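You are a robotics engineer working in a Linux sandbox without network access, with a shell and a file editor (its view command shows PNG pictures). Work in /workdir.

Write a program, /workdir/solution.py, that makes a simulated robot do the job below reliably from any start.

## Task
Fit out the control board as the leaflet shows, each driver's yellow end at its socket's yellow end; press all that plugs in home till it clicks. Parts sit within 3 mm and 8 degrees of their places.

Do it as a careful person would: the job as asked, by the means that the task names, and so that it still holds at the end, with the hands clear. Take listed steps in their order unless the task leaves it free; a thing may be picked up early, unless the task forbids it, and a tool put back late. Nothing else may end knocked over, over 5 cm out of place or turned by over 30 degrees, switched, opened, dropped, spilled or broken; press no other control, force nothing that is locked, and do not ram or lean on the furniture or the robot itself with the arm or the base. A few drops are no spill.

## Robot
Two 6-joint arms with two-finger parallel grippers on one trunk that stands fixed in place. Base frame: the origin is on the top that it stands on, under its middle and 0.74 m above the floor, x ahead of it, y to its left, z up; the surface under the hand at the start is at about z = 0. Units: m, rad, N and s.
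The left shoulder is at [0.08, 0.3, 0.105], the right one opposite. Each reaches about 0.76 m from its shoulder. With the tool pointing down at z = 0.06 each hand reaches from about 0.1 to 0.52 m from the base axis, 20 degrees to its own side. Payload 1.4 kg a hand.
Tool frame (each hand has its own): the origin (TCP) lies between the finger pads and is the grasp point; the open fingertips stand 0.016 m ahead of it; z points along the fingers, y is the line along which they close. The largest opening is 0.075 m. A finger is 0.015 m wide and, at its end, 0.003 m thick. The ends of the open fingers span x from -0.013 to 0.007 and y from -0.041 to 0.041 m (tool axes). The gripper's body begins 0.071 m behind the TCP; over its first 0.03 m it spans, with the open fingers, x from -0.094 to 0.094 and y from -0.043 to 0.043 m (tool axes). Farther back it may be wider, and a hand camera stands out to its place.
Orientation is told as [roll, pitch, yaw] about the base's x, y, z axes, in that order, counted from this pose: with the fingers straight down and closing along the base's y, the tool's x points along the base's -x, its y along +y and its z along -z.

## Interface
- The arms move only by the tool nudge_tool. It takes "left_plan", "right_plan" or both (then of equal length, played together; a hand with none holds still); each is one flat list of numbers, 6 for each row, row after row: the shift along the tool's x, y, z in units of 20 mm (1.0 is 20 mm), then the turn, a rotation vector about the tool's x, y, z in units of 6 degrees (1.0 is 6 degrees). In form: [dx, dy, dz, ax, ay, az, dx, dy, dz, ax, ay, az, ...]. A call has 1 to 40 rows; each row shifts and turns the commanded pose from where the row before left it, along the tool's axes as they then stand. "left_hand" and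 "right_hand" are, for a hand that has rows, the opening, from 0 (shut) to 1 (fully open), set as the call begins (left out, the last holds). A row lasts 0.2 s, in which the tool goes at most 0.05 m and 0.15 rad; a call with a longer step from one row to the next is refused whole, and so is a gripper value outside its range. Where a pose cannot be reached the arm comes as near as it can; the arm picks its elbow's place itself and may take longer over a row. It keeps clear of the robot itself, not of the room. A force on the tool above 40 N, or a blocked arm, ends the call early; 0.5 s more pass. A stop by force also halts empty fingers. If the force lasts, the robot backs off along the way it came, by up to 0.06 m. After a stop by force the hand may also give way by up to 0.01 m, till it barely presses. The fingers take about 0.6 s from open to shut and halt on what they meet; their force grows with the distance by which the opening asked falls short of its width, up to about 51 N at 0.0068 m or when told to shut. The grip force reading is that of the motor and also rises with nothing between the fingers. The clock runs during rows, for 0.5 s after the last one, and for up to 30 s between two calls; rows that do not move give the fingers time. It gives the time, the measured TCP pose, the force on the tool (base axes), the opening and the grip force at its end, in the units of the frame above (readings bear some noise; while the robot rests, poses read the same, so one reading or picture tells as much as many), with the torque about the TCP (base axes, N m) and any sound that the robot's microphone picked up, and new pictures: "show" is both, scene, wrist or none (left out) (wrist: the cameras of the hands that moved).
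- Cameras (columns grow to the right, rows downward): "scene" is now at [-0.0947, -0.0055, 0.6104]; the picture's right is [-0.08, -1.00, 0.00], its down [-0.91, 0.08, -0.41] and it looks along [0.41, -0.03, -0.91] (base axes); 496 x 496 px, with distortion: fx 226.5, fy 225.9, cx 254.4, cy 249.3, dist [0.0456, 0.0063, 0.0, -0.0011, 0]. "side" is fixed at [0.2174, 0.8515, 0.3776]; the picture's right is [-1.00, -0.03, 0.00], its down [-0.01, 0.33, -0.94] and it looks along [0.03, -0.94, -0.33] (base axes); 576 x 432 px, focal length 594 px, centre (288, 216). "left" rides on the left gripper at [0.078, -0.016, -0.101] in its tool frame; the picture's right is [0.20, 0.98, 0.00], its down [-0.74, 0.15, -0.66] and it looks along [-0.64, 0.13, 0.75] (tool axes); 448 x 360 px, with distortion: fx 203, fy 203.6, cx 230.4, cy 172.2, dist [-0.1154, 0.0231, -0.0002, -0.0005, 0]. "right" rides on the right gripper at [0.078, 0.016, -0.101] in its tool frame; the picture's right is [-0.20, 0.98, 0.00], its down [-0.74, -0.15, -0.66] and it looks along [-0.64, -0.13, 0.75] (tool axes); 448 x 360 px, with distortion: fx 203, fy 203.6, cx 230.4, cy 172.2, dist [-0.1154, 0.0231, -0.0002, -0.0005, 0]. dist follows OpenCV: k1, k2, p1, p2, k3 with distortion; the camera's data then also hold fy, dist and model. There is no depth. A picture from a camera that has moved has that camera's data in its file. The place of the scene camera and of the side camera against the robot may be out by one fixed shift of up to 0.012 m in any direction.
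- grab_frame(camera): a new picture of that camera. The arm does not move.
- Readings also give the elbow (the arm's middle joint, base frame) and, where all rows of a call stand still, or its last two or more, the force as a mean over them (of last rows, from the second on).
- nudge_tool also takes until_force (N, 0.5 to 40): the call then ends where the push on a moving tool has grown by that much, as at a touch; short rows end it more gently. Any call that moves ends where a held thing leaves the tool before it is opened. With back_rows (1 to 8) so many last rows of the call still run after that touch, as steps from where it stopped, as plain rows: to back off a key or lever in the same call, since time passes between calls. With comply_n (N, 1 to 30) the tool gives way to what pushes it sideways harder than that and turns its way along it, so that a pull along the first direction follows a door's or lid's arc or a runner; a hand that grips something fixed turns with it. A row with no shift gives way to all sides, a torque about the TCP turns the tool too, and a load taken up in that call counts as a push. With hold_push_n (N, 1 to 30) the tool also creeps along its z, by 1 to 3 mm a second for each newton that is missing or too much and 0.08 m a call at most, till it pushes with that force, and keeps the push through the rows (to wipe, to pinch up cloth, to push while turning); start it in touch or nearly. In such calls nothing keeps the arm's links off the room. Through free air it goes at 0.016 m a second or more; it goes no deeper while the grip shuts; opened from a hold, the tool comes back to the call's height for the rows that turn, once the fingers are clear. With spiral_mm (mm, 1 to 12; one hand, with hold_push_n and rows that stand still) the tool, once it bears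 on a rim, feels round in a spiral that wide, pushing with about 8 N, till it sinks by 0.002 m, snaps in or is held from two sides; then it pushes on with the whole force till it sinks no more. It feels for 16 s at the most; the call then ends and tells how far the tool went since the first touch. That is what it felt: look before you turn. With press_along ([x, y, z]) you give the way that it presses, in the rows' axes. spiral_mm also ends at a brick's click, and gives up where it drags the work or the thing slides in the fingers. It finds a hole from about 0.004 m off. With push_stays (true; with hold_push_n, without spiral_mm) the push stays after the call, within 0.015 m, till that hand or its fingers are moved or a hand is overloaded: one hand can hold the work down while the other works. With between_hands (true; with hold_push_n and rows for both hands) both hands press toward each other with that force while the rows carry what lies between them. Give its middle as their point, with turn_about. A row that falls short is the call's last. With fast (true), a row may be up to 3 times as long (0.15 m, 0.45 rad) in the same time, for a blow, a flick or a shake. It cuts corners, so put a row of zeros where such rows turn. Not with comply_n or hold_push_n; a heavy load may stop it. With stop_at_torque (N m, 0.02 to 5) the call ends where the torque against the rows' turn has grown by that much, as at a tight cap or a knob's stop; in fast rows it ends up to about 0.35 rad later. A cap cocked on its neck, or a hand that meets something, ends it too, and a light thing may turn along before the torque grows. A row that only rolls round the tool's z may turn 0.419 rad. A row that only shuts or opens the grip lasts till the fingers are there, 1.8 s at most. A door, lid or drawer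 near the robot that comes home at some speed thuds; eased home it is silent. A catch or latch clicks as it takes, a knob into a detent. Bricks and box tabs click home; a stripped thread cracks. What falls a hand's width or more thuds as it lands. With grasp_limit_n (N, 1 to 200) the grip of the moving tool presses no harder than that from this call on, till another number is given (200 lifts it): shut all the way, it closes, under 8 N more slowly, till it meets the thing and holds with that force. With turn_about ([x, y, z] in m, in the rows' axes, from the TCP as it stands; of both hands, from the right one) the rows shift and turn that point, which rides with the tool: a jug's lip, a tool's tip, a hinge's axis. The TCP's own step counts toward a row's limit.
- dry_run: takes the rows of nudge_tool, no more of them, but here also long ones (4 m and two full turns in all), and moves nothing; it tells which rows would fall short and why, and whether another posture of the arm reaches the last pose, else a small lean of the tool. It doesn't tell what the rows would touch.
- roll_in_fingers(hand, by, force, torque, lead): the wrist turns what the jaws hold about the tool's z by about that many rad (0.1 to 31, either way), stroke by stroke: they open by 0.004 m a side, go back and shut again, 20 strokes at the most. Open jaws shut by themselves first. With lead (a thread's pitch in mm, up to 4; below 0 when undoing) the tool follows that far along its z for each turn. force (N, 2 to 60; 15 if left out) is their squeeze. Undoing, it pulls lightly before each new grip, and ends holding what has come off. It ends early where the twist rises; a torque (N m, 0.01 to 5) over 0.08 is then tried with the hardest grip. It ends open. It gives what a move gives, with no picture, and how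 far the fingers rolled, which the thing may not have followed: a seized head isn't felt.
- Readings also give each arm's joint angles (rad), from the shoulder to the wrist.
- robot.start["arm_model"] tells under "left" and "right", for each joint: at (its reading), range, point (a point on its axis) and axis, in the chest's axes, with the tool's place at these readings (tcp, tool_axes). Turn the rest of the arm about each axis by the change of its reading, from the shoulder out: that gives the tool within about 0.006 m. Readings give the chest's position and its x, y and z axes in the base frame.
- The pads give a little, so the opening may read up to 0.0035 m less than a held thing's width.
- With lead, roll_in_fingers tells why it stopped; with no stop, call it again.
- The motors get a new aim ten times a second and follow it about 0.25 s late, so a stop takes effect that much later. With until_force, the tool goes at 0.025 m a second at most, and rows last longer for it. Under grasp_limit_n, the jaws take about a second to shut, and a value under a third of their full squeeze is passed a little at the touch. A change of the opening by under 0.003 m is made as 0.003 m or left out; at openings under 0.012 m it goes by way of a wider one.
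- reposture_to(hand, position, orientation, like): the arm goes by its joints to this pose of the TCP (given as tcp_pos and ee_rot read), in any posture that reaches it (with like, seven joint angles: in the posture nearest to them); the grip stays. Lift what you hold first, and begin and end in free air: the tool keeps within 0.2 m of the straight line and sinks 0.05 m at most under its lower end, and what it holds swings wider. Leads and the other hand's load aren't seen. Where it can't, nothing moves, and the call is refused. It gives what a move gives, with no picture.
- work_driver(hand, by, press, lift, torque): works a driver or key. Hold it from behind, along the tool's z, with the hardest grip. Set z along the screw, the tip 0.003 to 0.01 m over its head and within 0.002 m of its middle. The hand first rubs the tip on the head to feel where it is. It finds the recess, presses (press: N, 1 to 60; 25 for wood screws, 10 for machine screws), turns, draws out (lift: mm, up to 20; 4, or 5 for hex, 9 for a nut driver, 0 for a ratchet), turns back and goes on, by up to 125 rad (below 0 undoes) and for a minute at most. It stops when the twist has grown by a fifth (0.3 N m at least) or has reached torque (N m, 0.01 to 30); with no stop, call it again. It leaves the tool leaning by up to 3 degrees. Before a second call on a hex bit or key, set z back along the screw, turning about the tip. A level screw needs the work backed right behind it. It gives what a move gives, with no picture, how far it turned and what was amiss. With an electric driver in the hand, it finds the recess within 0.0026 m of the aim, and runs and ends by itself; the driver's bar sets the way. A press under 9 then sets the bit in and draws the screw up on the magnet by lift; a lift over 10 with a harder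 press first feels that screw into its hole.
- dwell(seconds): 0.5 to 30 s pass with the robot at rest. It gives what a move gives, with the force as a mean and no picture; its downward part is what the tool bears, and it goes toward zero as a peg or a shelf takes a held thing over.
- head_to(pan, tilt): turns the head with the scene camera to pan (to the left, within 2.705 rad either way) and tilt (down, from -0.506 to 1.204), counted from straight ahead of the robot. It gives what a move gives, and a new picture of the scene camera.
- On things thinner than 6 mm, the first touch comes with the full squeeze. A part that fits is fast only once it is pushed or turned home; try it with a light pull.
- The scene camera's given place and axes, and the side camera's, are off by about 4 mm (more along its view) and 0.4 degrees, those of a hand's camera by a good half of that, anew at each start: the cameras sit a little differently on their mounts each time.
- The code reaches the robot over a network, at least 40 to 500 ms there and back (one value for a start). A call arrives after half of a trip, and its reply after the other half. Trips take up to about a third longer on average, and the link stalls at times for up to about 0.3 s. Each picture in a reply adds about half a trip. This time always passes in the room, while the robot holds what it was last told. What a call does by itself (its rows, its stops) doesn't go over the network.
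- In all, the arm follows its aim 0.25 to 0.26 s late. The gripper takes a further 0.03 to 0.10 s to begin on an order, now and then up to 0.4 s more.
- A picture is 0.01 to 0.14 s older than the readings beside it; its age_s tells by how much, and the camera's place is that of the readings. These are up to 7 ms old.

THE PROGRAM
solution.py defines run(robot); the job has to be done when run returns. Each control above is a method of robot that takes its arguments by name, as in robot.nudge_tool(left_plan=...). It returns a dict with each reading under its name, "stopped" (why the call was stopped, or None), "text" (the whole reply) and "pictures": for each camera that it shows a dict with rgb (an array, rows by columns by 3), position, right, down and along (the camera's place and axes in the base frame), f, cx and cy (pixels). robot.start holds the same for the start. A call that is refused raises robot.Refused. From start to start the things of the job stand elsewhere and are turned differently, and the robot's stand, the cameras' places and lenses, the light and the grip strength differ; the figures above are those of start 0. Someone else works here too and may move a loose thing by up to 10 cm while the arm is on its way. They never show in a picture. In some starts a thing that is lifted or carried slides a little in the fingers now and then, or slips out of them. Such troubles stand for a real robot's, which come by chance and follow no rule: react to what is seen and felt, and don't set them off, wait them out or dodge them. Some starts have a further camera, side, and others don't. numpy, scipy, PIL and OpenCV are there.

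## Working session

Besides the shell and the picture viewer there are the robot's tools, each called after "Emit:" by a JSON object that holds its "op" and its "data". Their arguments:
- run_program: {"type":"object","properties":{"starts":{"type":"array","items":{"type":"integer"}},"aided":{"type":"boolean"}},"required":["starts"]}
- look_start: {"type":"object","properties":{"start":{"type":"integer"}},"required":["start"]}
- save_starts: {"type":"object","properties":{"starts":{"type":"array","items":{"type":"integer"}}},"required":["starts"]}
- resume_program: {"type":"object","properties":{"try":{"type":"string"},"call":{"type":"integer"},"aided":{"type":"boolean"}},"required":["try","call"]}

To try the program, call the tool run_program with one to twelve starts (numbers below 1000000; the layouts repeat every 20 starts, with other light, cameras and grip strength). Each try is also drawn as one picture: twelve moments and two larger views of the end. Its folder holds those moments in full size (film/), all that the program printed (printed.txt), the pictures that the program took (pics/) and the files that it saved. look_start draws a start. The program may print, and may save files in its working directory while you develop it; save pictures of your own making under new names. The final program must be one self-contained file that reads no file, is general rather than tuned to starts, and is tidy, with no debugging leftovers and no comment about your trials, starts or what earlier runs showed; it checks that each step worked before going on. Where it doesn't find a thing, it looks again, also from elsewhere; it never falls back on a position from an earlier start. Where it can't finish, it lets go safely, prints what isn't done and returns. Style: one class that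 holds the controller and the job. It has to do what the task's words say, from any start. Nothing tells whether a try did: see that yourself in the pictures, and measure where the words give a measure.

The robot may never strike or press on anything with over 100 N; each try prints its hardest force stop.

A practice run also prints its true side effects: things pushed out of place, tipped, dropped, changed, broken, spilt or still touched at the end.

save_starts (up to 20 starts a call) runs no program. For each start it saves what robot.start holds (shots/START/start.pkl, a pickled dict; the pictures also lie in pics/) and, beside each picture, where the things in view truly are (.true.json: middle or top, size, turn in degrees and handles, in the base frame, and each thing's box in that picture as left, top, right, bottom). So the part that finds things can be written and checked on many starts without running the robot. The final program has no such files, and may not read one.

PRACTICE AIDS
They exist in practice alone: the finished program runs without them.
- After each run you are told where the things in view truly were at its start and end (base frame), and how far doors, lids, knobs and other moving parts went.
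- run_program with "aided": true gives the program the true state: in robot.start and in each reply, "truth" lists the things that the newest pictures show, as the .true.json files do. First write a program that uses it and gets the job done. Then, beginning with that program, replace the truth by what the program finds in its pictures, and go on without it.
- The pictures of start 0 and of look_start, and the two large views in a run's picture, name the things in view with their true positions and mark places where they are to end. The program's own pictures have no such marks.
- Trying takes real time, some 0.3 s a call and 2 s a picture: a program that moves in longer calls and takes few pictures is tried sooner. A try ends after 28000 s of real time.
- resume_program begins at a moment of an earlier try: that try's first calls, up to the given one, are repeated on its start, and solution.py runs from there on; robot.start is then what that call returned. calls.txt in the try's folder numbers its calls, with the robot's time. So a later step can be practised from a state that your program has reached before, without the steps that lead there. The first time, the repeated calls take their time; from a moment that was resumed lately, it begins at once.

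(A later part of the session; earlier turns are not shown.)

```bash
cd /workdir; cat src/g_survey.py src/h_parts.py
```

```text
from f_motion import *

GROUNDS = [PAINT[name] for name in ('wood', 'grain', 'ply', 'paper')]
ON_TABLE = scatter([0.01, 0.01, 1e-4], [5e-4, 5e-4, 0.05])
PLAN_X, PLAN_Y = np.meshgrid(*map(np.arange, PLAN_LOW, PLAN_HIGH, [PLAN_CELL] * 2))


class Job(Job):
    # ------------------------------------------------------------ looking round

    def snap(self, name):
        """A new picture from a camera at rest."""
        if name == 'scene':
            return self.view_of(name, self.robot.grab_frame(camera=name)['pictures'][name])
        return self.view_of(name, self.nudge(name, show='wrist')['pictures'][name])

    def plan(self, views, height, paints, grounds=GROUNDS):
        return plan_of([(view, self.camera(view)) for view in views], height, paints, grounds)

    def find_board(self, view):
        """Searches a whole picture for the control board; tells whether it was found."""
        paints, before = ['pcb', 'black', 'yellow', 'case'], (self.board.X, self.cov.copy())
        plan = self.plan([self.masked(view, things=[self.leaflet])], 0.046, paints)
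        for _, X in plan_search(plan, self.board.shape, paints, np.arange(60) * np.pi / 30)[:4]:
            self.place(self.board, X, ON_TABLE)
            if self.sight_large(self.board, view):
                return True
        self.board.X, self.cov = before
        return False

    def sight_board(self, view):
        """Measures the control board in a picture; if it has been moved, it is searched for and the step is given up."""
        seen = self.sight_large(self.board, view)
        if seen is False:
            scene = self.snap('scene')
            if not self.sight_large(self.board, scene) and (self.find_board(scene) or self.find_board(view)):
                raise Setback('the control board has been moved')
        return seen

    def find_leaflet(self, view):
        plan = np.clip(3 * self.plan([self.masked(view, self.leaflet)], 0, ['paper'], GROUNDS[:3]), -1, 1)
        plan[PLAN_X < self.board.X[0, 3] + 0.06] = 0
        found = plan_search(np.concatenate([plan, -plan], -1), LEAFLET_FOOT, ['paper', 'wood'], np.radians(np.arange(-20, 21, 2)))
        self.place(self.leaflet, shifted(found[0][1], -0.008 * X_AXIS), 0)

    def from_above(self, hand, spot):
        """A picture of a spot on the table from well above."""
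        self.viewpoint(hand, np.array([*spot, 0.035]), 0.22, 0.32, lambda side, far: 4 * (1 - side[:, 2]) + 3 * far)
        return self.snap(hand)

    def overview(self, hand):
        """Pictures that cover a hand's side of the table; the arm is calibrated on the control board meanwhile."""
        views = [self.from_above(hand, self.board.X[:2, 3])]
        self.sight_board(views[0])
        for x, out in ((0.2, 0.17), (0.42, 0.2), (0.42, 0.38), (0.22, 0.38)):
            views.append(self.from_above(hand, (x, self.board.X[1, 3] + SIDE[hand] * out)))
            self.sight_large(self.board, views[-1])
        return [self.masked(view, things=[self.board, self.leaflet]) for view in views]

    def find_tray(self, hand, views):
        """Finds a parts board by its pink holders."""
        tray = self.trays[hand]
        plan = self.plan(views, 0.018, ['pink', 'ply'], [PAINT[name] for name in ('wood', 'grain', 'paper', 'orange', 'scarlet')])
        plan[..., 0] = 4 * np.maximum(plan[..., 0] - np.maximum(plan[..., 1], 0), -0.2)
        plan[..., 1] = 0.3 * np.clip(plan[..., 1], -0.3, 0.3)
        plan[SIDE[hand] * (PLAN_Y - self.board.X[1, 3]) < 0] = 0
        found = plan_search(plan, tray.shape, ['pink', 'ply'], np.radians(np.arange(-120, -59, 2)))
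        self.place(tray, found[0][1], ON_TABLE)

    def fence_in(self, tall):
        """Keeps the arms over the table, and above a height while it is unknown what stands there."""
        y = self.board.X[1, 3] / MM
        walls = [block((-300, 900), (y - 900, y - 640), (0, 900)), block((-300, 900), (y + 640, y + 900), (0, 900))]
        self.fences = [(solid(walls + [block((130, 800), (-900, 900), (-10, tall / MM))]), np.eye(4))]

    def first_look(self):
        """Sets the cameras' colours and finds the control board and the leaflet."""
        for name in ('scene', *HANDS):
            self.balance(name, self.robot.start['pictures'][name])
        scene = self.view_of('scene', self.robot.start['pictures']['scene'])
        self.find_board(scene)
        self.find_leaflet(scene)

    def survey(self):
        """Pictures of the whole table, in which the parts boards are found."""
        self.fence_in(0.065)
        for hand in HANDS:
            self.rest(hand)
        sweep = [self.masked(self.snap('scene'), things=[self.board, self.leaflet])]
        for hand in HANDS:
            views = self.overview(hand)
            mean = dict(self.reply['pictures'][hand], rgb=np.mean([view.rgb for view in views], 0) / self.gains[hand])
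            self.sight_fingers(self.view_of(hand, mean))
            self.find_tray(hand, views + sweep[:1])
            for view in views:
                self.sight_large(self.trays[hand], view)
            sweep += views
            self.rest(hand)
        self.fence_in(0)
        return sweep
from g_survey import *

SIGNS = dict(blue=1, red=1, scarlet=1, green=1, orange=1, purple=1, yellow=1, black=0.5, ivory=0.25)
QUARTER_TURNS = turn_of((spin(Z_AXIS, np.arange(4)[:, None] * np.pi / 2) @ facing(np.r_[np.eye(3), -np.eye(3)])).reshape(-1, 3, 3))
UNKNOWN_THING = solid([block((-14, 14), (-14, 14), (0, 45))])
BEDS = [PAINT[name] for name in ('wood', 'grain', 'ply', 'pink')]


def foreground(view):
    signs = np.clip(evidence(view.rgb, list(SIGNS), BEDS) - 0.5, 0, 1) * np.array([*SIGNS.values()], F32)
    return signs.max(-1) * view.open


def lying(shape, X):
    """How like a pose is to one in which the shape usually lies, from 0 to 1."""
    return max(0, (shape.ups @ X[2, :3]).max()) ** 20


def alike(a, b):
    return a.shape is b.shape and any(norm(turn_of((inv(a.X) @ b.X @ twin)[:3, :3])) < 0.5 for twin in a.shape.twins)


def distinct(ideas):
    """The best idea of each sort, the best first."""
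    ideas = sorted(ideas, key=lambda idea: -idea.value)
    return [idea for k, idea in enumerate(ideas) if not any(alike(idea, better) for better in ideas[:k])]


class Job(Job):
    # ------------------------------------------------------------ finding the parts

    def shot(self, view, spot, thing=None, radius=0.028):
        into = inv(self.camera(view))
        return Record(view=view, into=into, others=self.others(view, thing), grain=carry(into, spot)[2] / view.lens.f / MM,
                      grounds=[*grounds_round(view, carry(into, spot), radius), PAINT['pink']])

    def centred(self, views, spot):
        """The middle of what all pictures show near a spot."""
        steps = np.arange(-0.03, 0.031, 0.003)
        grid = np.stack(np.meshgrid(spot[0] + steps, spot[1] + steps, steps + 0.031), -1).reshape(21, -1, 3)
        mass = 1
        for view in views:
            px = pixels(view.lens, carry(inv(self.camera(view)), grid)).astype(F32)
            mass = mass * (0.02 + cv2.remap(blur(np.minimum(foreground(view), 0.7), 1), px, None, cv2.INTER_LINEAR))
        for _ in range(6):
            weight = mass * np.exp(-(norm(grid - spot) / 0.02) ** 2)
            spot = np.tensordot(weight, grid) / weight.sum()
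        return spot

    def worth(self, shots, shape, poses, reach=0):
        """The evidence for a shape in mm2 a picture, and the poses shifted to where it is best."""
        total, moved = 0, []
        for shot, X in zip(shots, poses):
            Y, value, _ = merit(shot.view, shape, shot.into @ X, shot.others, shot.grounds, reach)
            total += value * shot.grain ** 2
            moved.append(inv(shot.into) @ Y)
        return total / len(shots), moved

    def placed(self, shots, shape, X):
        """An idea of what lies where: a turned shape, shifted onto the pictures."""
        value, poses = self.worth(shots, shape, [X] * len(shots), 5)
        middles = carry(np.array(poses), shape.middle)
        rays = unit(middles - [inv(shot.into)[:3, 3] for shot in shots])
        across = 1.02 * np.eye(3) - rays[:, :, None] * rays[:, None]
        middle = np.linalg.solve(across.sum(0), np.einsum('nij,nj->i', across, middles))
        return Record(value=value * len(shots) + 150 * lying(shape, X), shape=shape, X=shifted(poses[0], middle - middles[0]))

    def refined(self, shots, idea, softs=(1.2,) * 4 + (0.5,) * 3 + (0,) * 4, flat=False):
        """An idea fitted closely, and rated by its colours, its edges and how flat it lies."""
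        shape, X, edges = idea.shape, idea.X, 0
        if flat:
            up = X[:3, :3] @ shape.ups[np.argmax(shape.ups @ X[2, :3])]
            X = twist(np.r_[0, 0, 0, np.cross(up, Z_AXIS)], carry(X, shape.middle)) @ X
        X, poses, cov = align_all(shots, shape, X, softs, 0.002 if flat else 0.4)
        for shot, Y in zip(shots, poses):
            middle = carry(shot.into @ Y, shape.middle)
            fit = compare(shot.view, shape, shot.into @ Y, shot.others, middle, 0)
            edges += fit.edges * shot.grain if fit else 0
        colour = self.worth(shots, shape, poses)[0]
        return Record(value=colour * len(shots) + 0.4 * edges + 150 * lying(shape, X), shape=shape, X=X, colour=colour, edges=edges)

    def recognise(self, views, spot, shapes):
        """What lies at the spot, and by how much that idea beats any other."""
        spot = self.centred(views, spot)
        shots = [self.shot(view, spot) for view in views]
        ideas = [self.placed(shots, shape, inv(shot.into) @ X) for shape in shapes for shot in shots[-2:]
                 for X in guesses(shot.view, shape, carry(shot.into, spot), shot.grounds, shot.into[:3, 2], 3)]
        ideas = distinct([self.refined(shots, idea) for idea in distinct(ideas)[:5]])
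        best = ideas[0]
        turned = [self.placed(shots, shape, best.X @ twist(np.r_[0, 0, 0, turn], shape.core))
                  for shape in shapes if shape.kind == best.shape.kind for turn in QUARTER_TURNS]
        ideas = distinct(ideas + [self.refined(shots, idea) for idea in distinct(turned)[:7] if not alike(idea, best)])
        ideas = distinct(ideas + [self.refined(shots, ideas[0], [0.5] * 3 + [0] * 7, flat) for flat in (False, True)])
        ideas[0].lead = ideas[0].value - max([0] + [idea.value for idea in ideas[1:]])
        ideas[0].ideas = ideas
        return ideas[0]

    def floors(self):
        return joined([walls_of(TABLE, np.eye(4))] + [walls_of(t.shape, t.X) for t in self.trays.values()])

    def lay(self, part, X):
        """Takes a part to lie at a pose, at the height at which it rests on what is under it."""
        if part.shape.kind == 'stick' and X[2, 1] < 0:
            X = X @ HALF_TURN
        lifts = np.arange(-0.0025, 0.0026, 0.00025)
        clear = clearance(self.floors(), carry(X, part.shape.skin) + lifts[:, None, None] * Z_AXIS) > -0.0001
        rests = clear[-1] and not clear[0]
        self.place(part, shifted(X, rests * lifts[clear.argmax()] * Z_AXIS),
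                   scatter([0.002, 0.002, 0.0005 if rests else 0.002], np.array([0.04, 0.04, 0.06]) * min(1, 0.04 / part.shape.radius)))

    def find_bridge(self, bridge, views):
        """Finds the bridge, however it lies, in pictures from above."""
        shape, paints = bridge.shape, ['grey', 'black']
        plan = self.plan(views, 0.033, paints, BEDS) * self.area()[..., None]
        found = [plan_search(plan, shape, paints, np.arange(45) * np.pi / 22.5, spin(X_AXIS, roll))[0][1]
                 for roll in np.arange(5) * np.pi / 4]
        spot = np.median(carry(np.array(found), shape.middle), 0)
        shots = [Record(view=view, into=inv(self.camera(view)), others=self.others(view, bridge), grounds=BEDS, grain=1)
                 for view in views]
        shots = sorted(shots, key=lambda shot: -self.worth([shot], shape, found[:1], 10)[0])[:3]
        ideas = [self.refined(shots, self.placed(shots, shape, shifted(X, 0.004 * Z_AXIS)), [3] * 5 + [1.5] * 5 + [0.5] * 5)
                 for X in found]
        best = max(ideas, key=lambda idea: idea.value)
        self.log('bridge', [int(i.value) for i in ideas], best.X[:3, 3], best.X[2, :3])
        if best.value > 1000:
            self.lay(bridge, best.X)

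    def area(self):
        """The cells of the plan where parts may lie."""
        return (PLAN_X > 0.125) & (PLAN_X < 0.6) & (abs(PLAN_Y - self.board.X[1, 3]) < 0.56)

    def blobs(self, views):
        """Spots where the pictures show something unknown, the clearest first."""
        maps, strength, height, spots = [foreground(view) for view in views], 0, 0, []
        for level in (0.005, 0.015, 0.025, 0.04):
            total, weight = 0, 0.5
            for view, signs in zip(views, maps):
                px, shown = plan_pixels(view, self.camera(view), level)
                total, weight = total + cv2.remap(signs, px, None, cv2.INTER_LINEAR) * shown, weight + shown
            mean = blur((total / weight).astype(F32), 1.3) * self.area()
            height, strength = np.where(mean > strength, level, height), np.maximum(mean, strength)
        peaks = np.flatnonzero((strength == cv2.dilate(strength, np.ones((9, 9), np.uint8))) & (strength > 0.05))
        peaks = peaks[np.argsort(-strength.flat[peaks])]
        return [spot for spot in np.c_[PLAN_X.flat[peaks], PLAN_Y.flat[peaks], height.flat[peaks]] if self.vacant(spot)]

    def vacant(self, spot):
        """Whether a spot lies clear of all that is known, the parts boards aside."""
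        known = [walls_of(t.shape, self.where(t)) for t in self.things if t.X is not None and t not in self.trays.values()]
        return clearance(joined(known), spot + np.outer([0, 0.008], Z_AXIS)) > 0.008

    def hand_for(self, spot):
        return HANDS[int(spot[1] < 0)]

    def identify(self, spot):
        """Looks at a spot from several sides till it is clear which of the missing parts lies there, and how."""
        hand, views, sides, idea = self.hand_for(spot), [], [], None
        missing = {id(part.shape): part for part in self.parts if part.X is None and part.shape.kind != 'bridge'}

        def cost(side, far):
            if not sides:
                return 1.5 * (1 - side[:, 2]) + 8 * far
            total = 3 * np.maximum((side @ np.array(sides).T).max(1) - 0.55, 0) + 4 * np.maximum(0.5 - side[:, 2], 0) + 8 * far
            return total - (abs(side @ idea.X[:3, 0]) if idea else 0)

        self.rest(OTHER[hand])
        for _ in range(4):
            sides.append(self.viewpoint(hand, spot, 0.11, 0.19, cost))
            views.append(self.snap(hand))
            for thing in (self.board, self.trays[hand]):
                self.sight_large(thing, views[-1])
            view = self.masked(views[-1], things=[t for t in self.things if t not in self.trays.values()])
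            seen = carry(inv(self.camera(view)), spot)
            near = crop(foreground(view), window_of(view.lens, seen[None], 0.022 * view.lens.f / seen[2]))
            if near.sum() * (seen[2] / view.lens.f / MM) ** 2 < 25:
                return
            if len(views) > 1:
                idea = self.recognise(views, spot, [part.shape for part in missing.values()])
                self.log('idea', spot * 1e3, len(views), idea.shape.kind, idea.shape.colour, int(idea.value), int(idea.lead), idea.X[2, :3])
                if idea.value < 90 * len(views):
                    return
                spot = carry(idea.X, idea.shape.middle)
                if idea.lead > 120 and idea.value > 200 * len(views):
                    break
        if idea.value > 120 * len(views):
            self.lay(missing[id(idea.shape)], idea.X)

    def find_parts(self):
        """Looks over the table for the parts whose place is not known."""
        views, bridge = self.survey(), self.parts[-1]
        if bridge.X is None:
            self.find_bridge(bridge, views)
        known = [t for t in self.things if t not in self.trays.values()]
        spots, fences = self.blobs([self.masked(view, things=known) for view in views])[:24], self.fences
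        self.log('spots', len(spots))
        while spots and any(part.X is None for part in self.parts[:-1]):
            spot = spots.pop(0)
            self.fences = fences + [(UNKNOWN_THING, pose(p=other * [1, 1, 0])) for other in spots[:12] if norm(other - spot) > 0.03]
            try:
                self.identify(spot)
            except Setback as trouble:
                self.log('identify', trouble)
            spots = [other for other in spots if self.vacant(other)]
        self.fences = fences
```

```bash
cd /workdir; cat src/i_grasps.py src/j_handle.py
```

```text
from h_parts import *

SLACK, LEAST_OPENING = 0.006, 0.013


def grasps_of(shape):
    """Ways to hold a part: the tool's pose in its frame, the width, the middle and the area of the contact."""
    low, high = shape.corners.min(1), shape.corners.max(1)
    cell, rows = max(MM, shape.radius / 50), []
    for axis in (1, 2) if shape.kind == 'bridge' else (0, 1):
        y = np.eye(3)[axis]
        steps = [np.arange(a + cell / 2, b, cell) if k != axis else [0] for k, (a, b) in enumerate(zip(low.min(0), high.max(0)))]
        points = np.stack(np.meshgrid(*steps), -1).reshape(-1, 3)
        inside = (((points[:, None] > low) & (points[:, None] < high)) | (y > 0)).all(-1)
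        faces = np.array([np.where(inside, reach, -1).max(1) for reach in (high[:, axis], -low[:, axis])])
        body = inside[:, low[:, 2] >= 0].any(1)
        for z in spin(y, np.arange(24) * np.pi / 12) @ np.roll(y, 1):
            for R in (np.c_[np.cross(way, z), way, z] for way in (y, -y)):
                P = points @ R
                (x0, _, z0), x1 = P[body].min(0), P[body, 0].max()
                if shape.kind == 'bridge':
                    z0 = P[body & (abs(points[:, 0]) < 0.02), 2].min()
                across, depth = np.meshgrid(np.linspace(-1, 1, 5) * min((x1 - x0) / 4, 0.02), [3.5, 4.5, 6, 8, 10.5, 14, 19])
                origins = np.c_[across.ravel() + (x0 + x1) / 2, np.zeros(depth.size), z0 + depth.ravel() * MM] - TIP
                x, back = P[:, 0] - origins[:, :1], TIP[2] - (P[:, 2] - origins[:, 2:])
                under = (back > 0) & (x < 0.0068) & (x > -0.0034 - 0.89 * back)
                reach = np.where(under, faces[:, None], -1).max(-1)
                touch = (under & body & (back < 0.023) & (x > -0.014)) & (faces[:, None] > reach[..., None] - 0.0012)
                area = touch.sum(-1).min(0) * (cell / MM) ** 2
                for k in np.flatnonzero((area > 22) & (reach.sum(0) < 0.06)):
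                    offset = y * (reach[0, k] - reach[1, k]) / 2
                    rows.append((pose(R, R @ origins[k] + offset), reach[:, k].sum(), points[touch[:, k].all(0) | touch[0, k]].mean(0) + offset, area[k]))
    G, width, contact, area = map(np.array, zip(*rows))
    firm = 25 / area + 10 * abs(contact[:, 0]) * (shape.kind == 'bridge')
    return Record(G=G, width=width, contact=contact, firm=firm, cost=firm)


def some(grasps, which, extra=0):
    """A choice of grasps, with more cost."""
    return Record(**{key: values[which] + (extra if key == 'cost' else 0) for key, values in vars(grasps).items()})


def backed(M, distance):
    return M @ pose(p=-distance * Z_AXIS)


def wide_of(width):
    return np.maximum(width + SLACK, LEAST_OPENING)


def pinch_cost(room, enough):
    """The cost of passing something with little room."""
    return np.maximum(1 - room / enough, 0) ** 2


class Job(Job):
    # ------------------------------------------------------------ choosing how to hold a part

    def grasps(self, shape):
        if shape.grasps is None:
            shape.grasps = grasps_of(shape)
        return shape.grasps

    def beam(self, grasps, count):
        """Cheap grasps of many sorts."""
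        return some(grasps, np.argsort(grasps.cost + 0.6 * self.rng.random(len(grasps.cost)))[:count])

    def workable(self, hand, grasps, X, lift, lean, walls):
        """The grasps that a hand can reach and leave at a part's pose and carry off by a lift; with their cost there."""
        M = X @ grasps.G
        q, reach = self.joints(hand, np.array([M, backed(M, 0.035), shifted(M, lift)]))
        tilt, reach = np.arccos(np.clip(-M[:, 2, 2], -1, 1)), reach.min(0)
        keep = (reach > 0.06) & (tilt < lean)
        grasps, q, M = some(grasps, keep, (tilt ** 2 + pinch_cost(reach, 0.25))[keep]), q[0, keep], M[keep]
        grasps.q = q
        if not keep.any():
            return grasps
        opening = wide_of(grasps.width)[:, None, None]
        room = self.room(hand, q, walls, opening, False, 0.006)
        aside = self.room(hand, self.joints(hand, shifted(M, 0.004 * Z_AXIS))[0], walls, opening, False, 0.006)
        keep = room > -0.0015
        return some(grasps, keep, (0.7 * pinch_cost(aside, 0.004) + 0.5 * pinch_cost(room, 0.0008))[keep])

    def picks(self, hand, part):
        return self.workable(hand, self.grasps(part.shape), self.where(part), 0.04 * Z_AXIS, 1.0, self.walls(None, [part]))

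    def fittings(self, hand, part, step, grasps):
        """The grasps with which a hand can plug a part in, each with the seat, in the board's frame, that it leads to."""
        found, walls = [], self.walls(None, [part])
        for twin in step.shape.twins:
            X = self.board.X @ step.seat @ twin
            fits = self.workable(hand, grasps, X, (step.shape.plug + 0.02) * unit(X[:3, 2] + Z_AXIS), 0.75, walls)
            aim = strain(hand, fits.q, X[:3, 3], -18 * X[:3, 2])
            fits.cost += 0.6 * fits.cost + 60 * norm(fits.contact[:, :2]) + 1.5 * norm(aim) + 3 * (joint_room(fits.q + aim) < 0.03)
            fits.seat = np.broadcast_to(step.seat @ twin, fits.G.shape)
            found.append(vars(fits))
        return Record(**{key: np.concatenate([fits[key] for fits in found]) for key in found[0]})

    def pass_costs(self, giver, given, taken):
        """For each pair of grasps: the cost of passing the part from the one to the other."""
        rel = inv(given.G)[:, None] @ taken.G
        cost, balls = np.full(rel.shape[:2], np.inf), self.close_balls[OTHER[giver]]
        planes, corners = walls_of(hand_shape(giver, 0, SLACK), np.eye(4))
        pairs = np.argwhere(rel[..., 2, 2] < 0.35)
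        for a, b in (chunk.T for chunk in np.array_split(pairs, len(pairs) // 200 + 1) if len(chunk)):
            points = carry(rel[a, b], balls.points + balls.sides * (taken.width[b, None, None] + SLACK / 2))
            body = clearance((planes[12:], corners[12:]), points[:, balls.radii > 0], 0.004, 0.01)
            points[..., 1] = abs(points[..., 1]) - given.width[a, None] / 2
            room = np.minimum(body, clearance((planes[6:12], corners[6:12]), points, balls.radii, 0.006))
            cost[a, b] = np.where(room > 0.0005, 1 + 2.5 * pinch_cost(room, 0.005), np.inf)
        return cost

    def best_plan(self, part, step):
        """The cheapest chain of (hand, grasp) that takes a part from where it is to its seat, and its cost."""
        every, plans = self.grasps(part.shape), []
        ends = {hand: self.beam(self.fittings(hand, part, step, every), 120) for hand in HANDS}
        starts = {part.holder: self.as_held(part)} if part.holder else {hand: self.picks(hand, part) for hand in HANDS}
        for passes in range(3):
            for hand, first in starts.items():
                if not len(first.cost) or passes + first.cost.min() > min([np.inf] + [plan.cost for plan in plans]) - 0.5 * passes:
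                    continue
                hands = [(hand, OTHER[hand])[k % 2] for k in range(passes + 1)]
                layers = [self.beam(first, 120), self.beam(every, 200)][:passes] + [ends[hands[-1]]] if passes else [
                    self.fittings(hand, part, step, first)]
                if not len(layers[-1].cost):
                    continue
                total, back = layers[0].cost, []
                for giver, given, taken in zip(hands, layers, layers[1:]):
                    sums = total[:, None] + self.pass_costs(giver, given, taken) + taken.cost
                    total, back = sums.min(0), [sums.argmin(0)] + back
                chosen = [total.argmin()]
                for links in back:
                    chosen.insert(0, links[chosen[0]])
                plans.append(Record(cost=total.min(), hands=hands, grasps=[some(*pair) for pair in zip(layers, chosen)]))
        return min(plans, key=lambda plan: plan.cost, default=Record(cost=np.inf))

    def as_held(self, part):
        return Record(G=inv(part.X)[None], width=part.grasp.width[None], contact=part.grasp.contact[None],
                      cost=np.array([part.grasp.firm]))
from i_grasps import *

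IN_FINGERS = scatter([0.0012, 0.0004, 0.0012], [0.025, 0.07, 0.025])
SLIPS = {None: scatter([0.004, 0.004, 0.0003], [0.03, 0.03, 0.15]), 'board': scatter([0.0015, 0.0015, 0.004], [0.1, 0.1, 0.06]),
         **dict.fromkeys(HANDS, scatter([0.003, 0.0003, 0.003], [0.02, 0.2, 0.02]))}
SOFTS = [(1.2, 4), (0.5, 3), (0, 4)]


def support(fit, miss, cov):
    """The log likelihood of a fit, if the belief that it misses has this covariance."""
    pull, firm = fit.pull + fit.info @ miss, np.eye(6) + cov @ fit.info
    return (pull @ np.linalg.solve(firm, cov @ pull) - np.linalg.slogdet(firm)[1]) / 2


class Job(Job):
    # ------------------------------------------------------------ taking and passing a part

    def sight_part(self, part, view):
        """Measures a part in a picture; tells whether it is there, or None if the picture cannot show it."""
        belief, others, shape = self.belief(part, view), self.others(view, part), part.shape
        own, slip = belief.J[:, part.cells], SLIPS[part.holder]
        wide = Record(X=belief.X, pivot=belief.pivot, cov=belief.cov + own @ slip @ own.T)
        grounds = [*BEDS, PAINT['pcb']] if shape.kind == 'bridge' else grounds_round(view, belief.pivot, 1.5 * shape.radius)
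        X, _, area = merit(view, shape, belief.X, others, grounds, 12)
        if area < 80:
            return None
        near = align(view, shape, belief.X, others, belief, SOFTS[1:])
        fits = [fit for fit in [near] + [align(view, shape, start, others, wide, SOFTS) for start in (belief.X, X)] if fit]
        for fit in fits:
            fit.colour = merit(view, shape, fit.X, others, grounds)[1]
        fit = max(fits, key=lambda fit: fit.colour + fit.edges + 0.12 * area * (fit is near), default=None)
        if fit is None:
            return None
        # A part's outline tells little of its distance and of how it leans toward the camera.
        doubt = scatter([1e-4, 1e-4, norm(belief.pivot) * MM / shape.radius], np.array([0.8, 0.8, 0.15]) * MM / shape.radius,
                        facing(belief.pivot))
        fit.pull, fit.info = (np.linalg.solve(np.eye(6) + fit.info @ doubt, term) for term in (fit.pull, fit.info))
        miss = gap(fit.X, belief.X, belief.pivot)
        odds = support(fit, miss, wide.cov) - support(fit, miss, belief.cov)
        self.log('part', part.name, part.holder, view.name, 'near' if fit is near else 'wide', 'area', int(area), 'colour', fit.colour / area, 'edges', fit.edges / area, 'miss', miss * 1e3, 'odds', odds)
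        if max(fit.colour + 0.5 * fit.edges, fit.edges + 0.3 * area * (part.holder in HANDS)) < 0.2 * area:
            return False
        if odds > 4 and fit is not near:
            self.loosen(part, slip)
        self.fuse(part, view, fit, belief.pivot)
        return True

    def look(self, hand, part):
        """Measures the boards and a part in a picture from a hand; tells what was seen of the control board and the part."""
        view = self.snap(hand)
        board = self.sight_board(view)
        for tray in self.trays.values():
            self.sight_large(tray, view)
        seen = Record(board=board, part=self.sight_part(part, view))
        self.shown(view, part)
        return seen

    def settle(self, hand, M, within=0.0005, tries=4):
        """Moves the tool straight to a pose, and makes up for what its soft joints leave."""
        for _ in range(tries):
            miss = gap(M, self.tool(hand), M[:3, 3])
            if norm(miss[:3]) + 0.02 * norm(miss[3:]) < within:
                break
            stopped = self.slide(hand, M)
            if stopped:
                raise Setback(f'the {hand} hand was stopped: {stopped}')
        miss = gap(M, self.tool(hand), M[:3, 3])
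        self.log('settle', hand, _, miss * 1e3)
        return norm(miss[:3])

    def go(self, hand, M):
        q, reach = self.joints(hand, M)
        if reach < 0:
            raise Setback(f'the {hand} hand cannot reach there')
        self.travel(hand, q)

    def fingers(self, hand, opening):
        self.nudge(hand, STILL, opening)

    def take(self, hand, part, grasp):
        """Brings open fingers round a part, looking at it on the way, and shuts them."""
        depth = min(TIP[2] - carry(inv(grasp.G), part.shape.verts)[:, 2].min(), 0.025)
        self.fingers(hand, wide_of(grasp.width))
        self.go(hand, backed(self.where(part) @ grasp.G, depth + 0.03))
        for back in (depth + 0.004, depth + 0.004, 0):
            if self.look(hand, part).part is False and part.holder is None:
                part.X = None
                raise Setback(f'the {part.name} is not where it was')
            miss = self.settle(hand, backed(self.where(part) @ grasp.G, back))
        if miss > 0.003:
            raise Setback(f'the {hand} hand is held off the {part.name}')
        self.fingers(hand, 0)
        self.log('shut', hand, self.opening[hand] * 1e3, grasp.width * 1e3, self.reply[hand + '_gripper_force'])
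        if not -0.0045 < self.opening[hand] - grasp.width < 0.002 or self.opening[hand] < 0.0004:
            self.fingers(hand, wide_of(grasp.width))
            raise Setback(f'the {hand} hand has missed the {part.name}')
        self.attach(hand, part, grasp)

    def attach(self, hand, part, grasp):
        """Takes in that the fingers have shut on a part and have centred it."""
        off = gap(inv(self.tool(hand)) @ self.where(part), inv(grasp.G), np.zeros(3))
        self.place(part, twist(off * [1, 0, 1, 0, 1, 0], np.zeros(3)) @ inv(grasp.G), IN_FINGERS, hand)
        part.grasp = grasp

    def pick(self, hand, part, grasp):
        self.rest(OTHER[hand])
        self.take(hand, part, grasp)
        self.settle(hand, shifted(self.tool(hand), 0.04 * Z_AXIS), tries=1)
        self.look(hand, part)

    def meeting(self, part, grasp, count=20000):
        """A posture for the hand that holds a part, in which the other can take it."""
        giver, taker = part.holder, OTHER[part.holder]
        turns = facing(self.rng.normal(size=(count, 3))) @ spin(Z_AXIS, self.rng.uniform(-np.pi, np.pi, count))
        M = pose(turns, self.rng.uniform((0.2, -0.12, 0.12), (0.38, 0.12, 0.27), (count, 3)))
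        N = M @ part.X @ grasp.G
        keep = (joints_for(giver, M)[1] > 0.1) & (joints_for(taker, N)[1] > 0.1)
        (a, reach_a), (b, reach_b) = (self.joints(hand, np.array([T[keep], backed(T[keep], 0.055)])) for hand, T in ((giver, M), (taker, N)))
        cost = 3 * pinch_cost(np.minimum(reach_a, reach_b).min(0), 0.35) + 0.2 * norm((a[0] - self.q[giver]) * JOINT_WEIGHTS) + 3 * M[keep, 2, 3]
        walls = self.walls(None)
        for k in np.argsort(cost)[:60]:
            if min(self.room(giver, a[:, k], walls).min(), self.room(taker, b[:, k], walls).min()) < 0.025:
                continue
            arms = [self.arm_shapes(hand, Record(q={hand: q[0, k]}, opening=self.opening))[:-1] for hand, q in ((giver, a), (taker, b))]
            if all(self.room(hand, q[:, k], joined([walls_of(*link) for link in arm])).min() > 0.025
                   for hand, q, arm in zip((taker, giver), (b, a), arms)):
                return a[0, k]
        raise Setback('the hands find no place to meet')

    def pass_on(self, part, grasp):
        giver, taker, width = part.holder, OTHER[part.holder], part.grasp.width
        self.rest(taker)
        self.travel(giver, self.meeting(part, grasp))
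        self.look(giver, part)
        self.take(taker, part, grasp)
        self.fingers(giver, wide_of(width))
        self.settle(giver, backed(self.tool(giver), 0.045), tries=1)
        for hand in (taker, giver):
            self.look(hand, part)
        self.rest(giver)

    def set_down(self, part, count=4000):
        """Lays a held part on a free spot of the table or of a parts board."""
        hand, shape = part.holder, part.shape
        R = facing(0.4 * self.rng.normal(size=(count, 3)) - Z_AXIS) @ spin(Z_AXIS, self.rng.uniform(-np.pi, np.pi, count))
        X = pose(R @ part.X[:3, :3])
        spots = np.c_[self.rng.uniform((0.17, -0.4), (0.45, 0.4), (count, 2)), self.rng.choice([0, 0.009], count)]
        points = carry(X, shape.verts)
        X = shifted(X, spots - np.c_[points.mean(1)[:, :2], points[..., 2].min(1) - 0.002])
        M = X @ inv(part.X)
        q, reach = self.joints(hand, np.array([M, backed(M, 0.035), shifted(M, 0.04 * Z_AXIS)]))
        cost = pinch_cost(reach.min(0), 0.3) + 3 * norm(spots - (0.3, 0, 0)) - 3 * (X[:, 2, :3] @ shape.ups.T).max(1)
        walls, floors = self.walls(None), self.floors()
        for k in [k for k in np.argsort(cost) if reach[:, k].min() > 0.06][:600]:
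            patch = np.c_[carry(X[k], shape.skin)[:, :2], np.full(len(shape.skin), spots[k, 2])]
            around = (patch + 0.012 * np.array([X_AXIS, -X_AXIS, Y_AXIS, -Y_AXIS])[:, None]).reshape(-1, 3)
            if (clearance(walls, around + 0.002 * Z_AXIS) > 0 > clearance(floors, patch[:, None] - 0.002 * Z_AXIS).max()
                    and self.room(hand, q[:, k], walls, wide_of(part.grasp.width), False).min() > 0.001):
                self.rest(OTHER[hand])
                self.travel(hand, q[2, k])
                self.settle(hand, M[k], 0.001)
                self.let_go(part, None)
                part.X = None
                return
        raise Setback(f'there is no free spot for the {part.name}')

    def let_go(self, part, holder):
        """Opens the fingers round a part that the table or the control board bears, and draws them back."""
        hand = part.holder
        self.release(part, holder)
        self.fingers(hand, wide_of(part.grasp.width))
        self.settle(hand, backed(self.tool(hand), 0.035), tries=1)

    def release(self, part, holder):
        self.place(part, (inv(self.board.X) if holder else np.eye(4)) @ self.where(part), scatter(0.001, 0.04), holder)

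    def shown(self, view, part):
        pass
```

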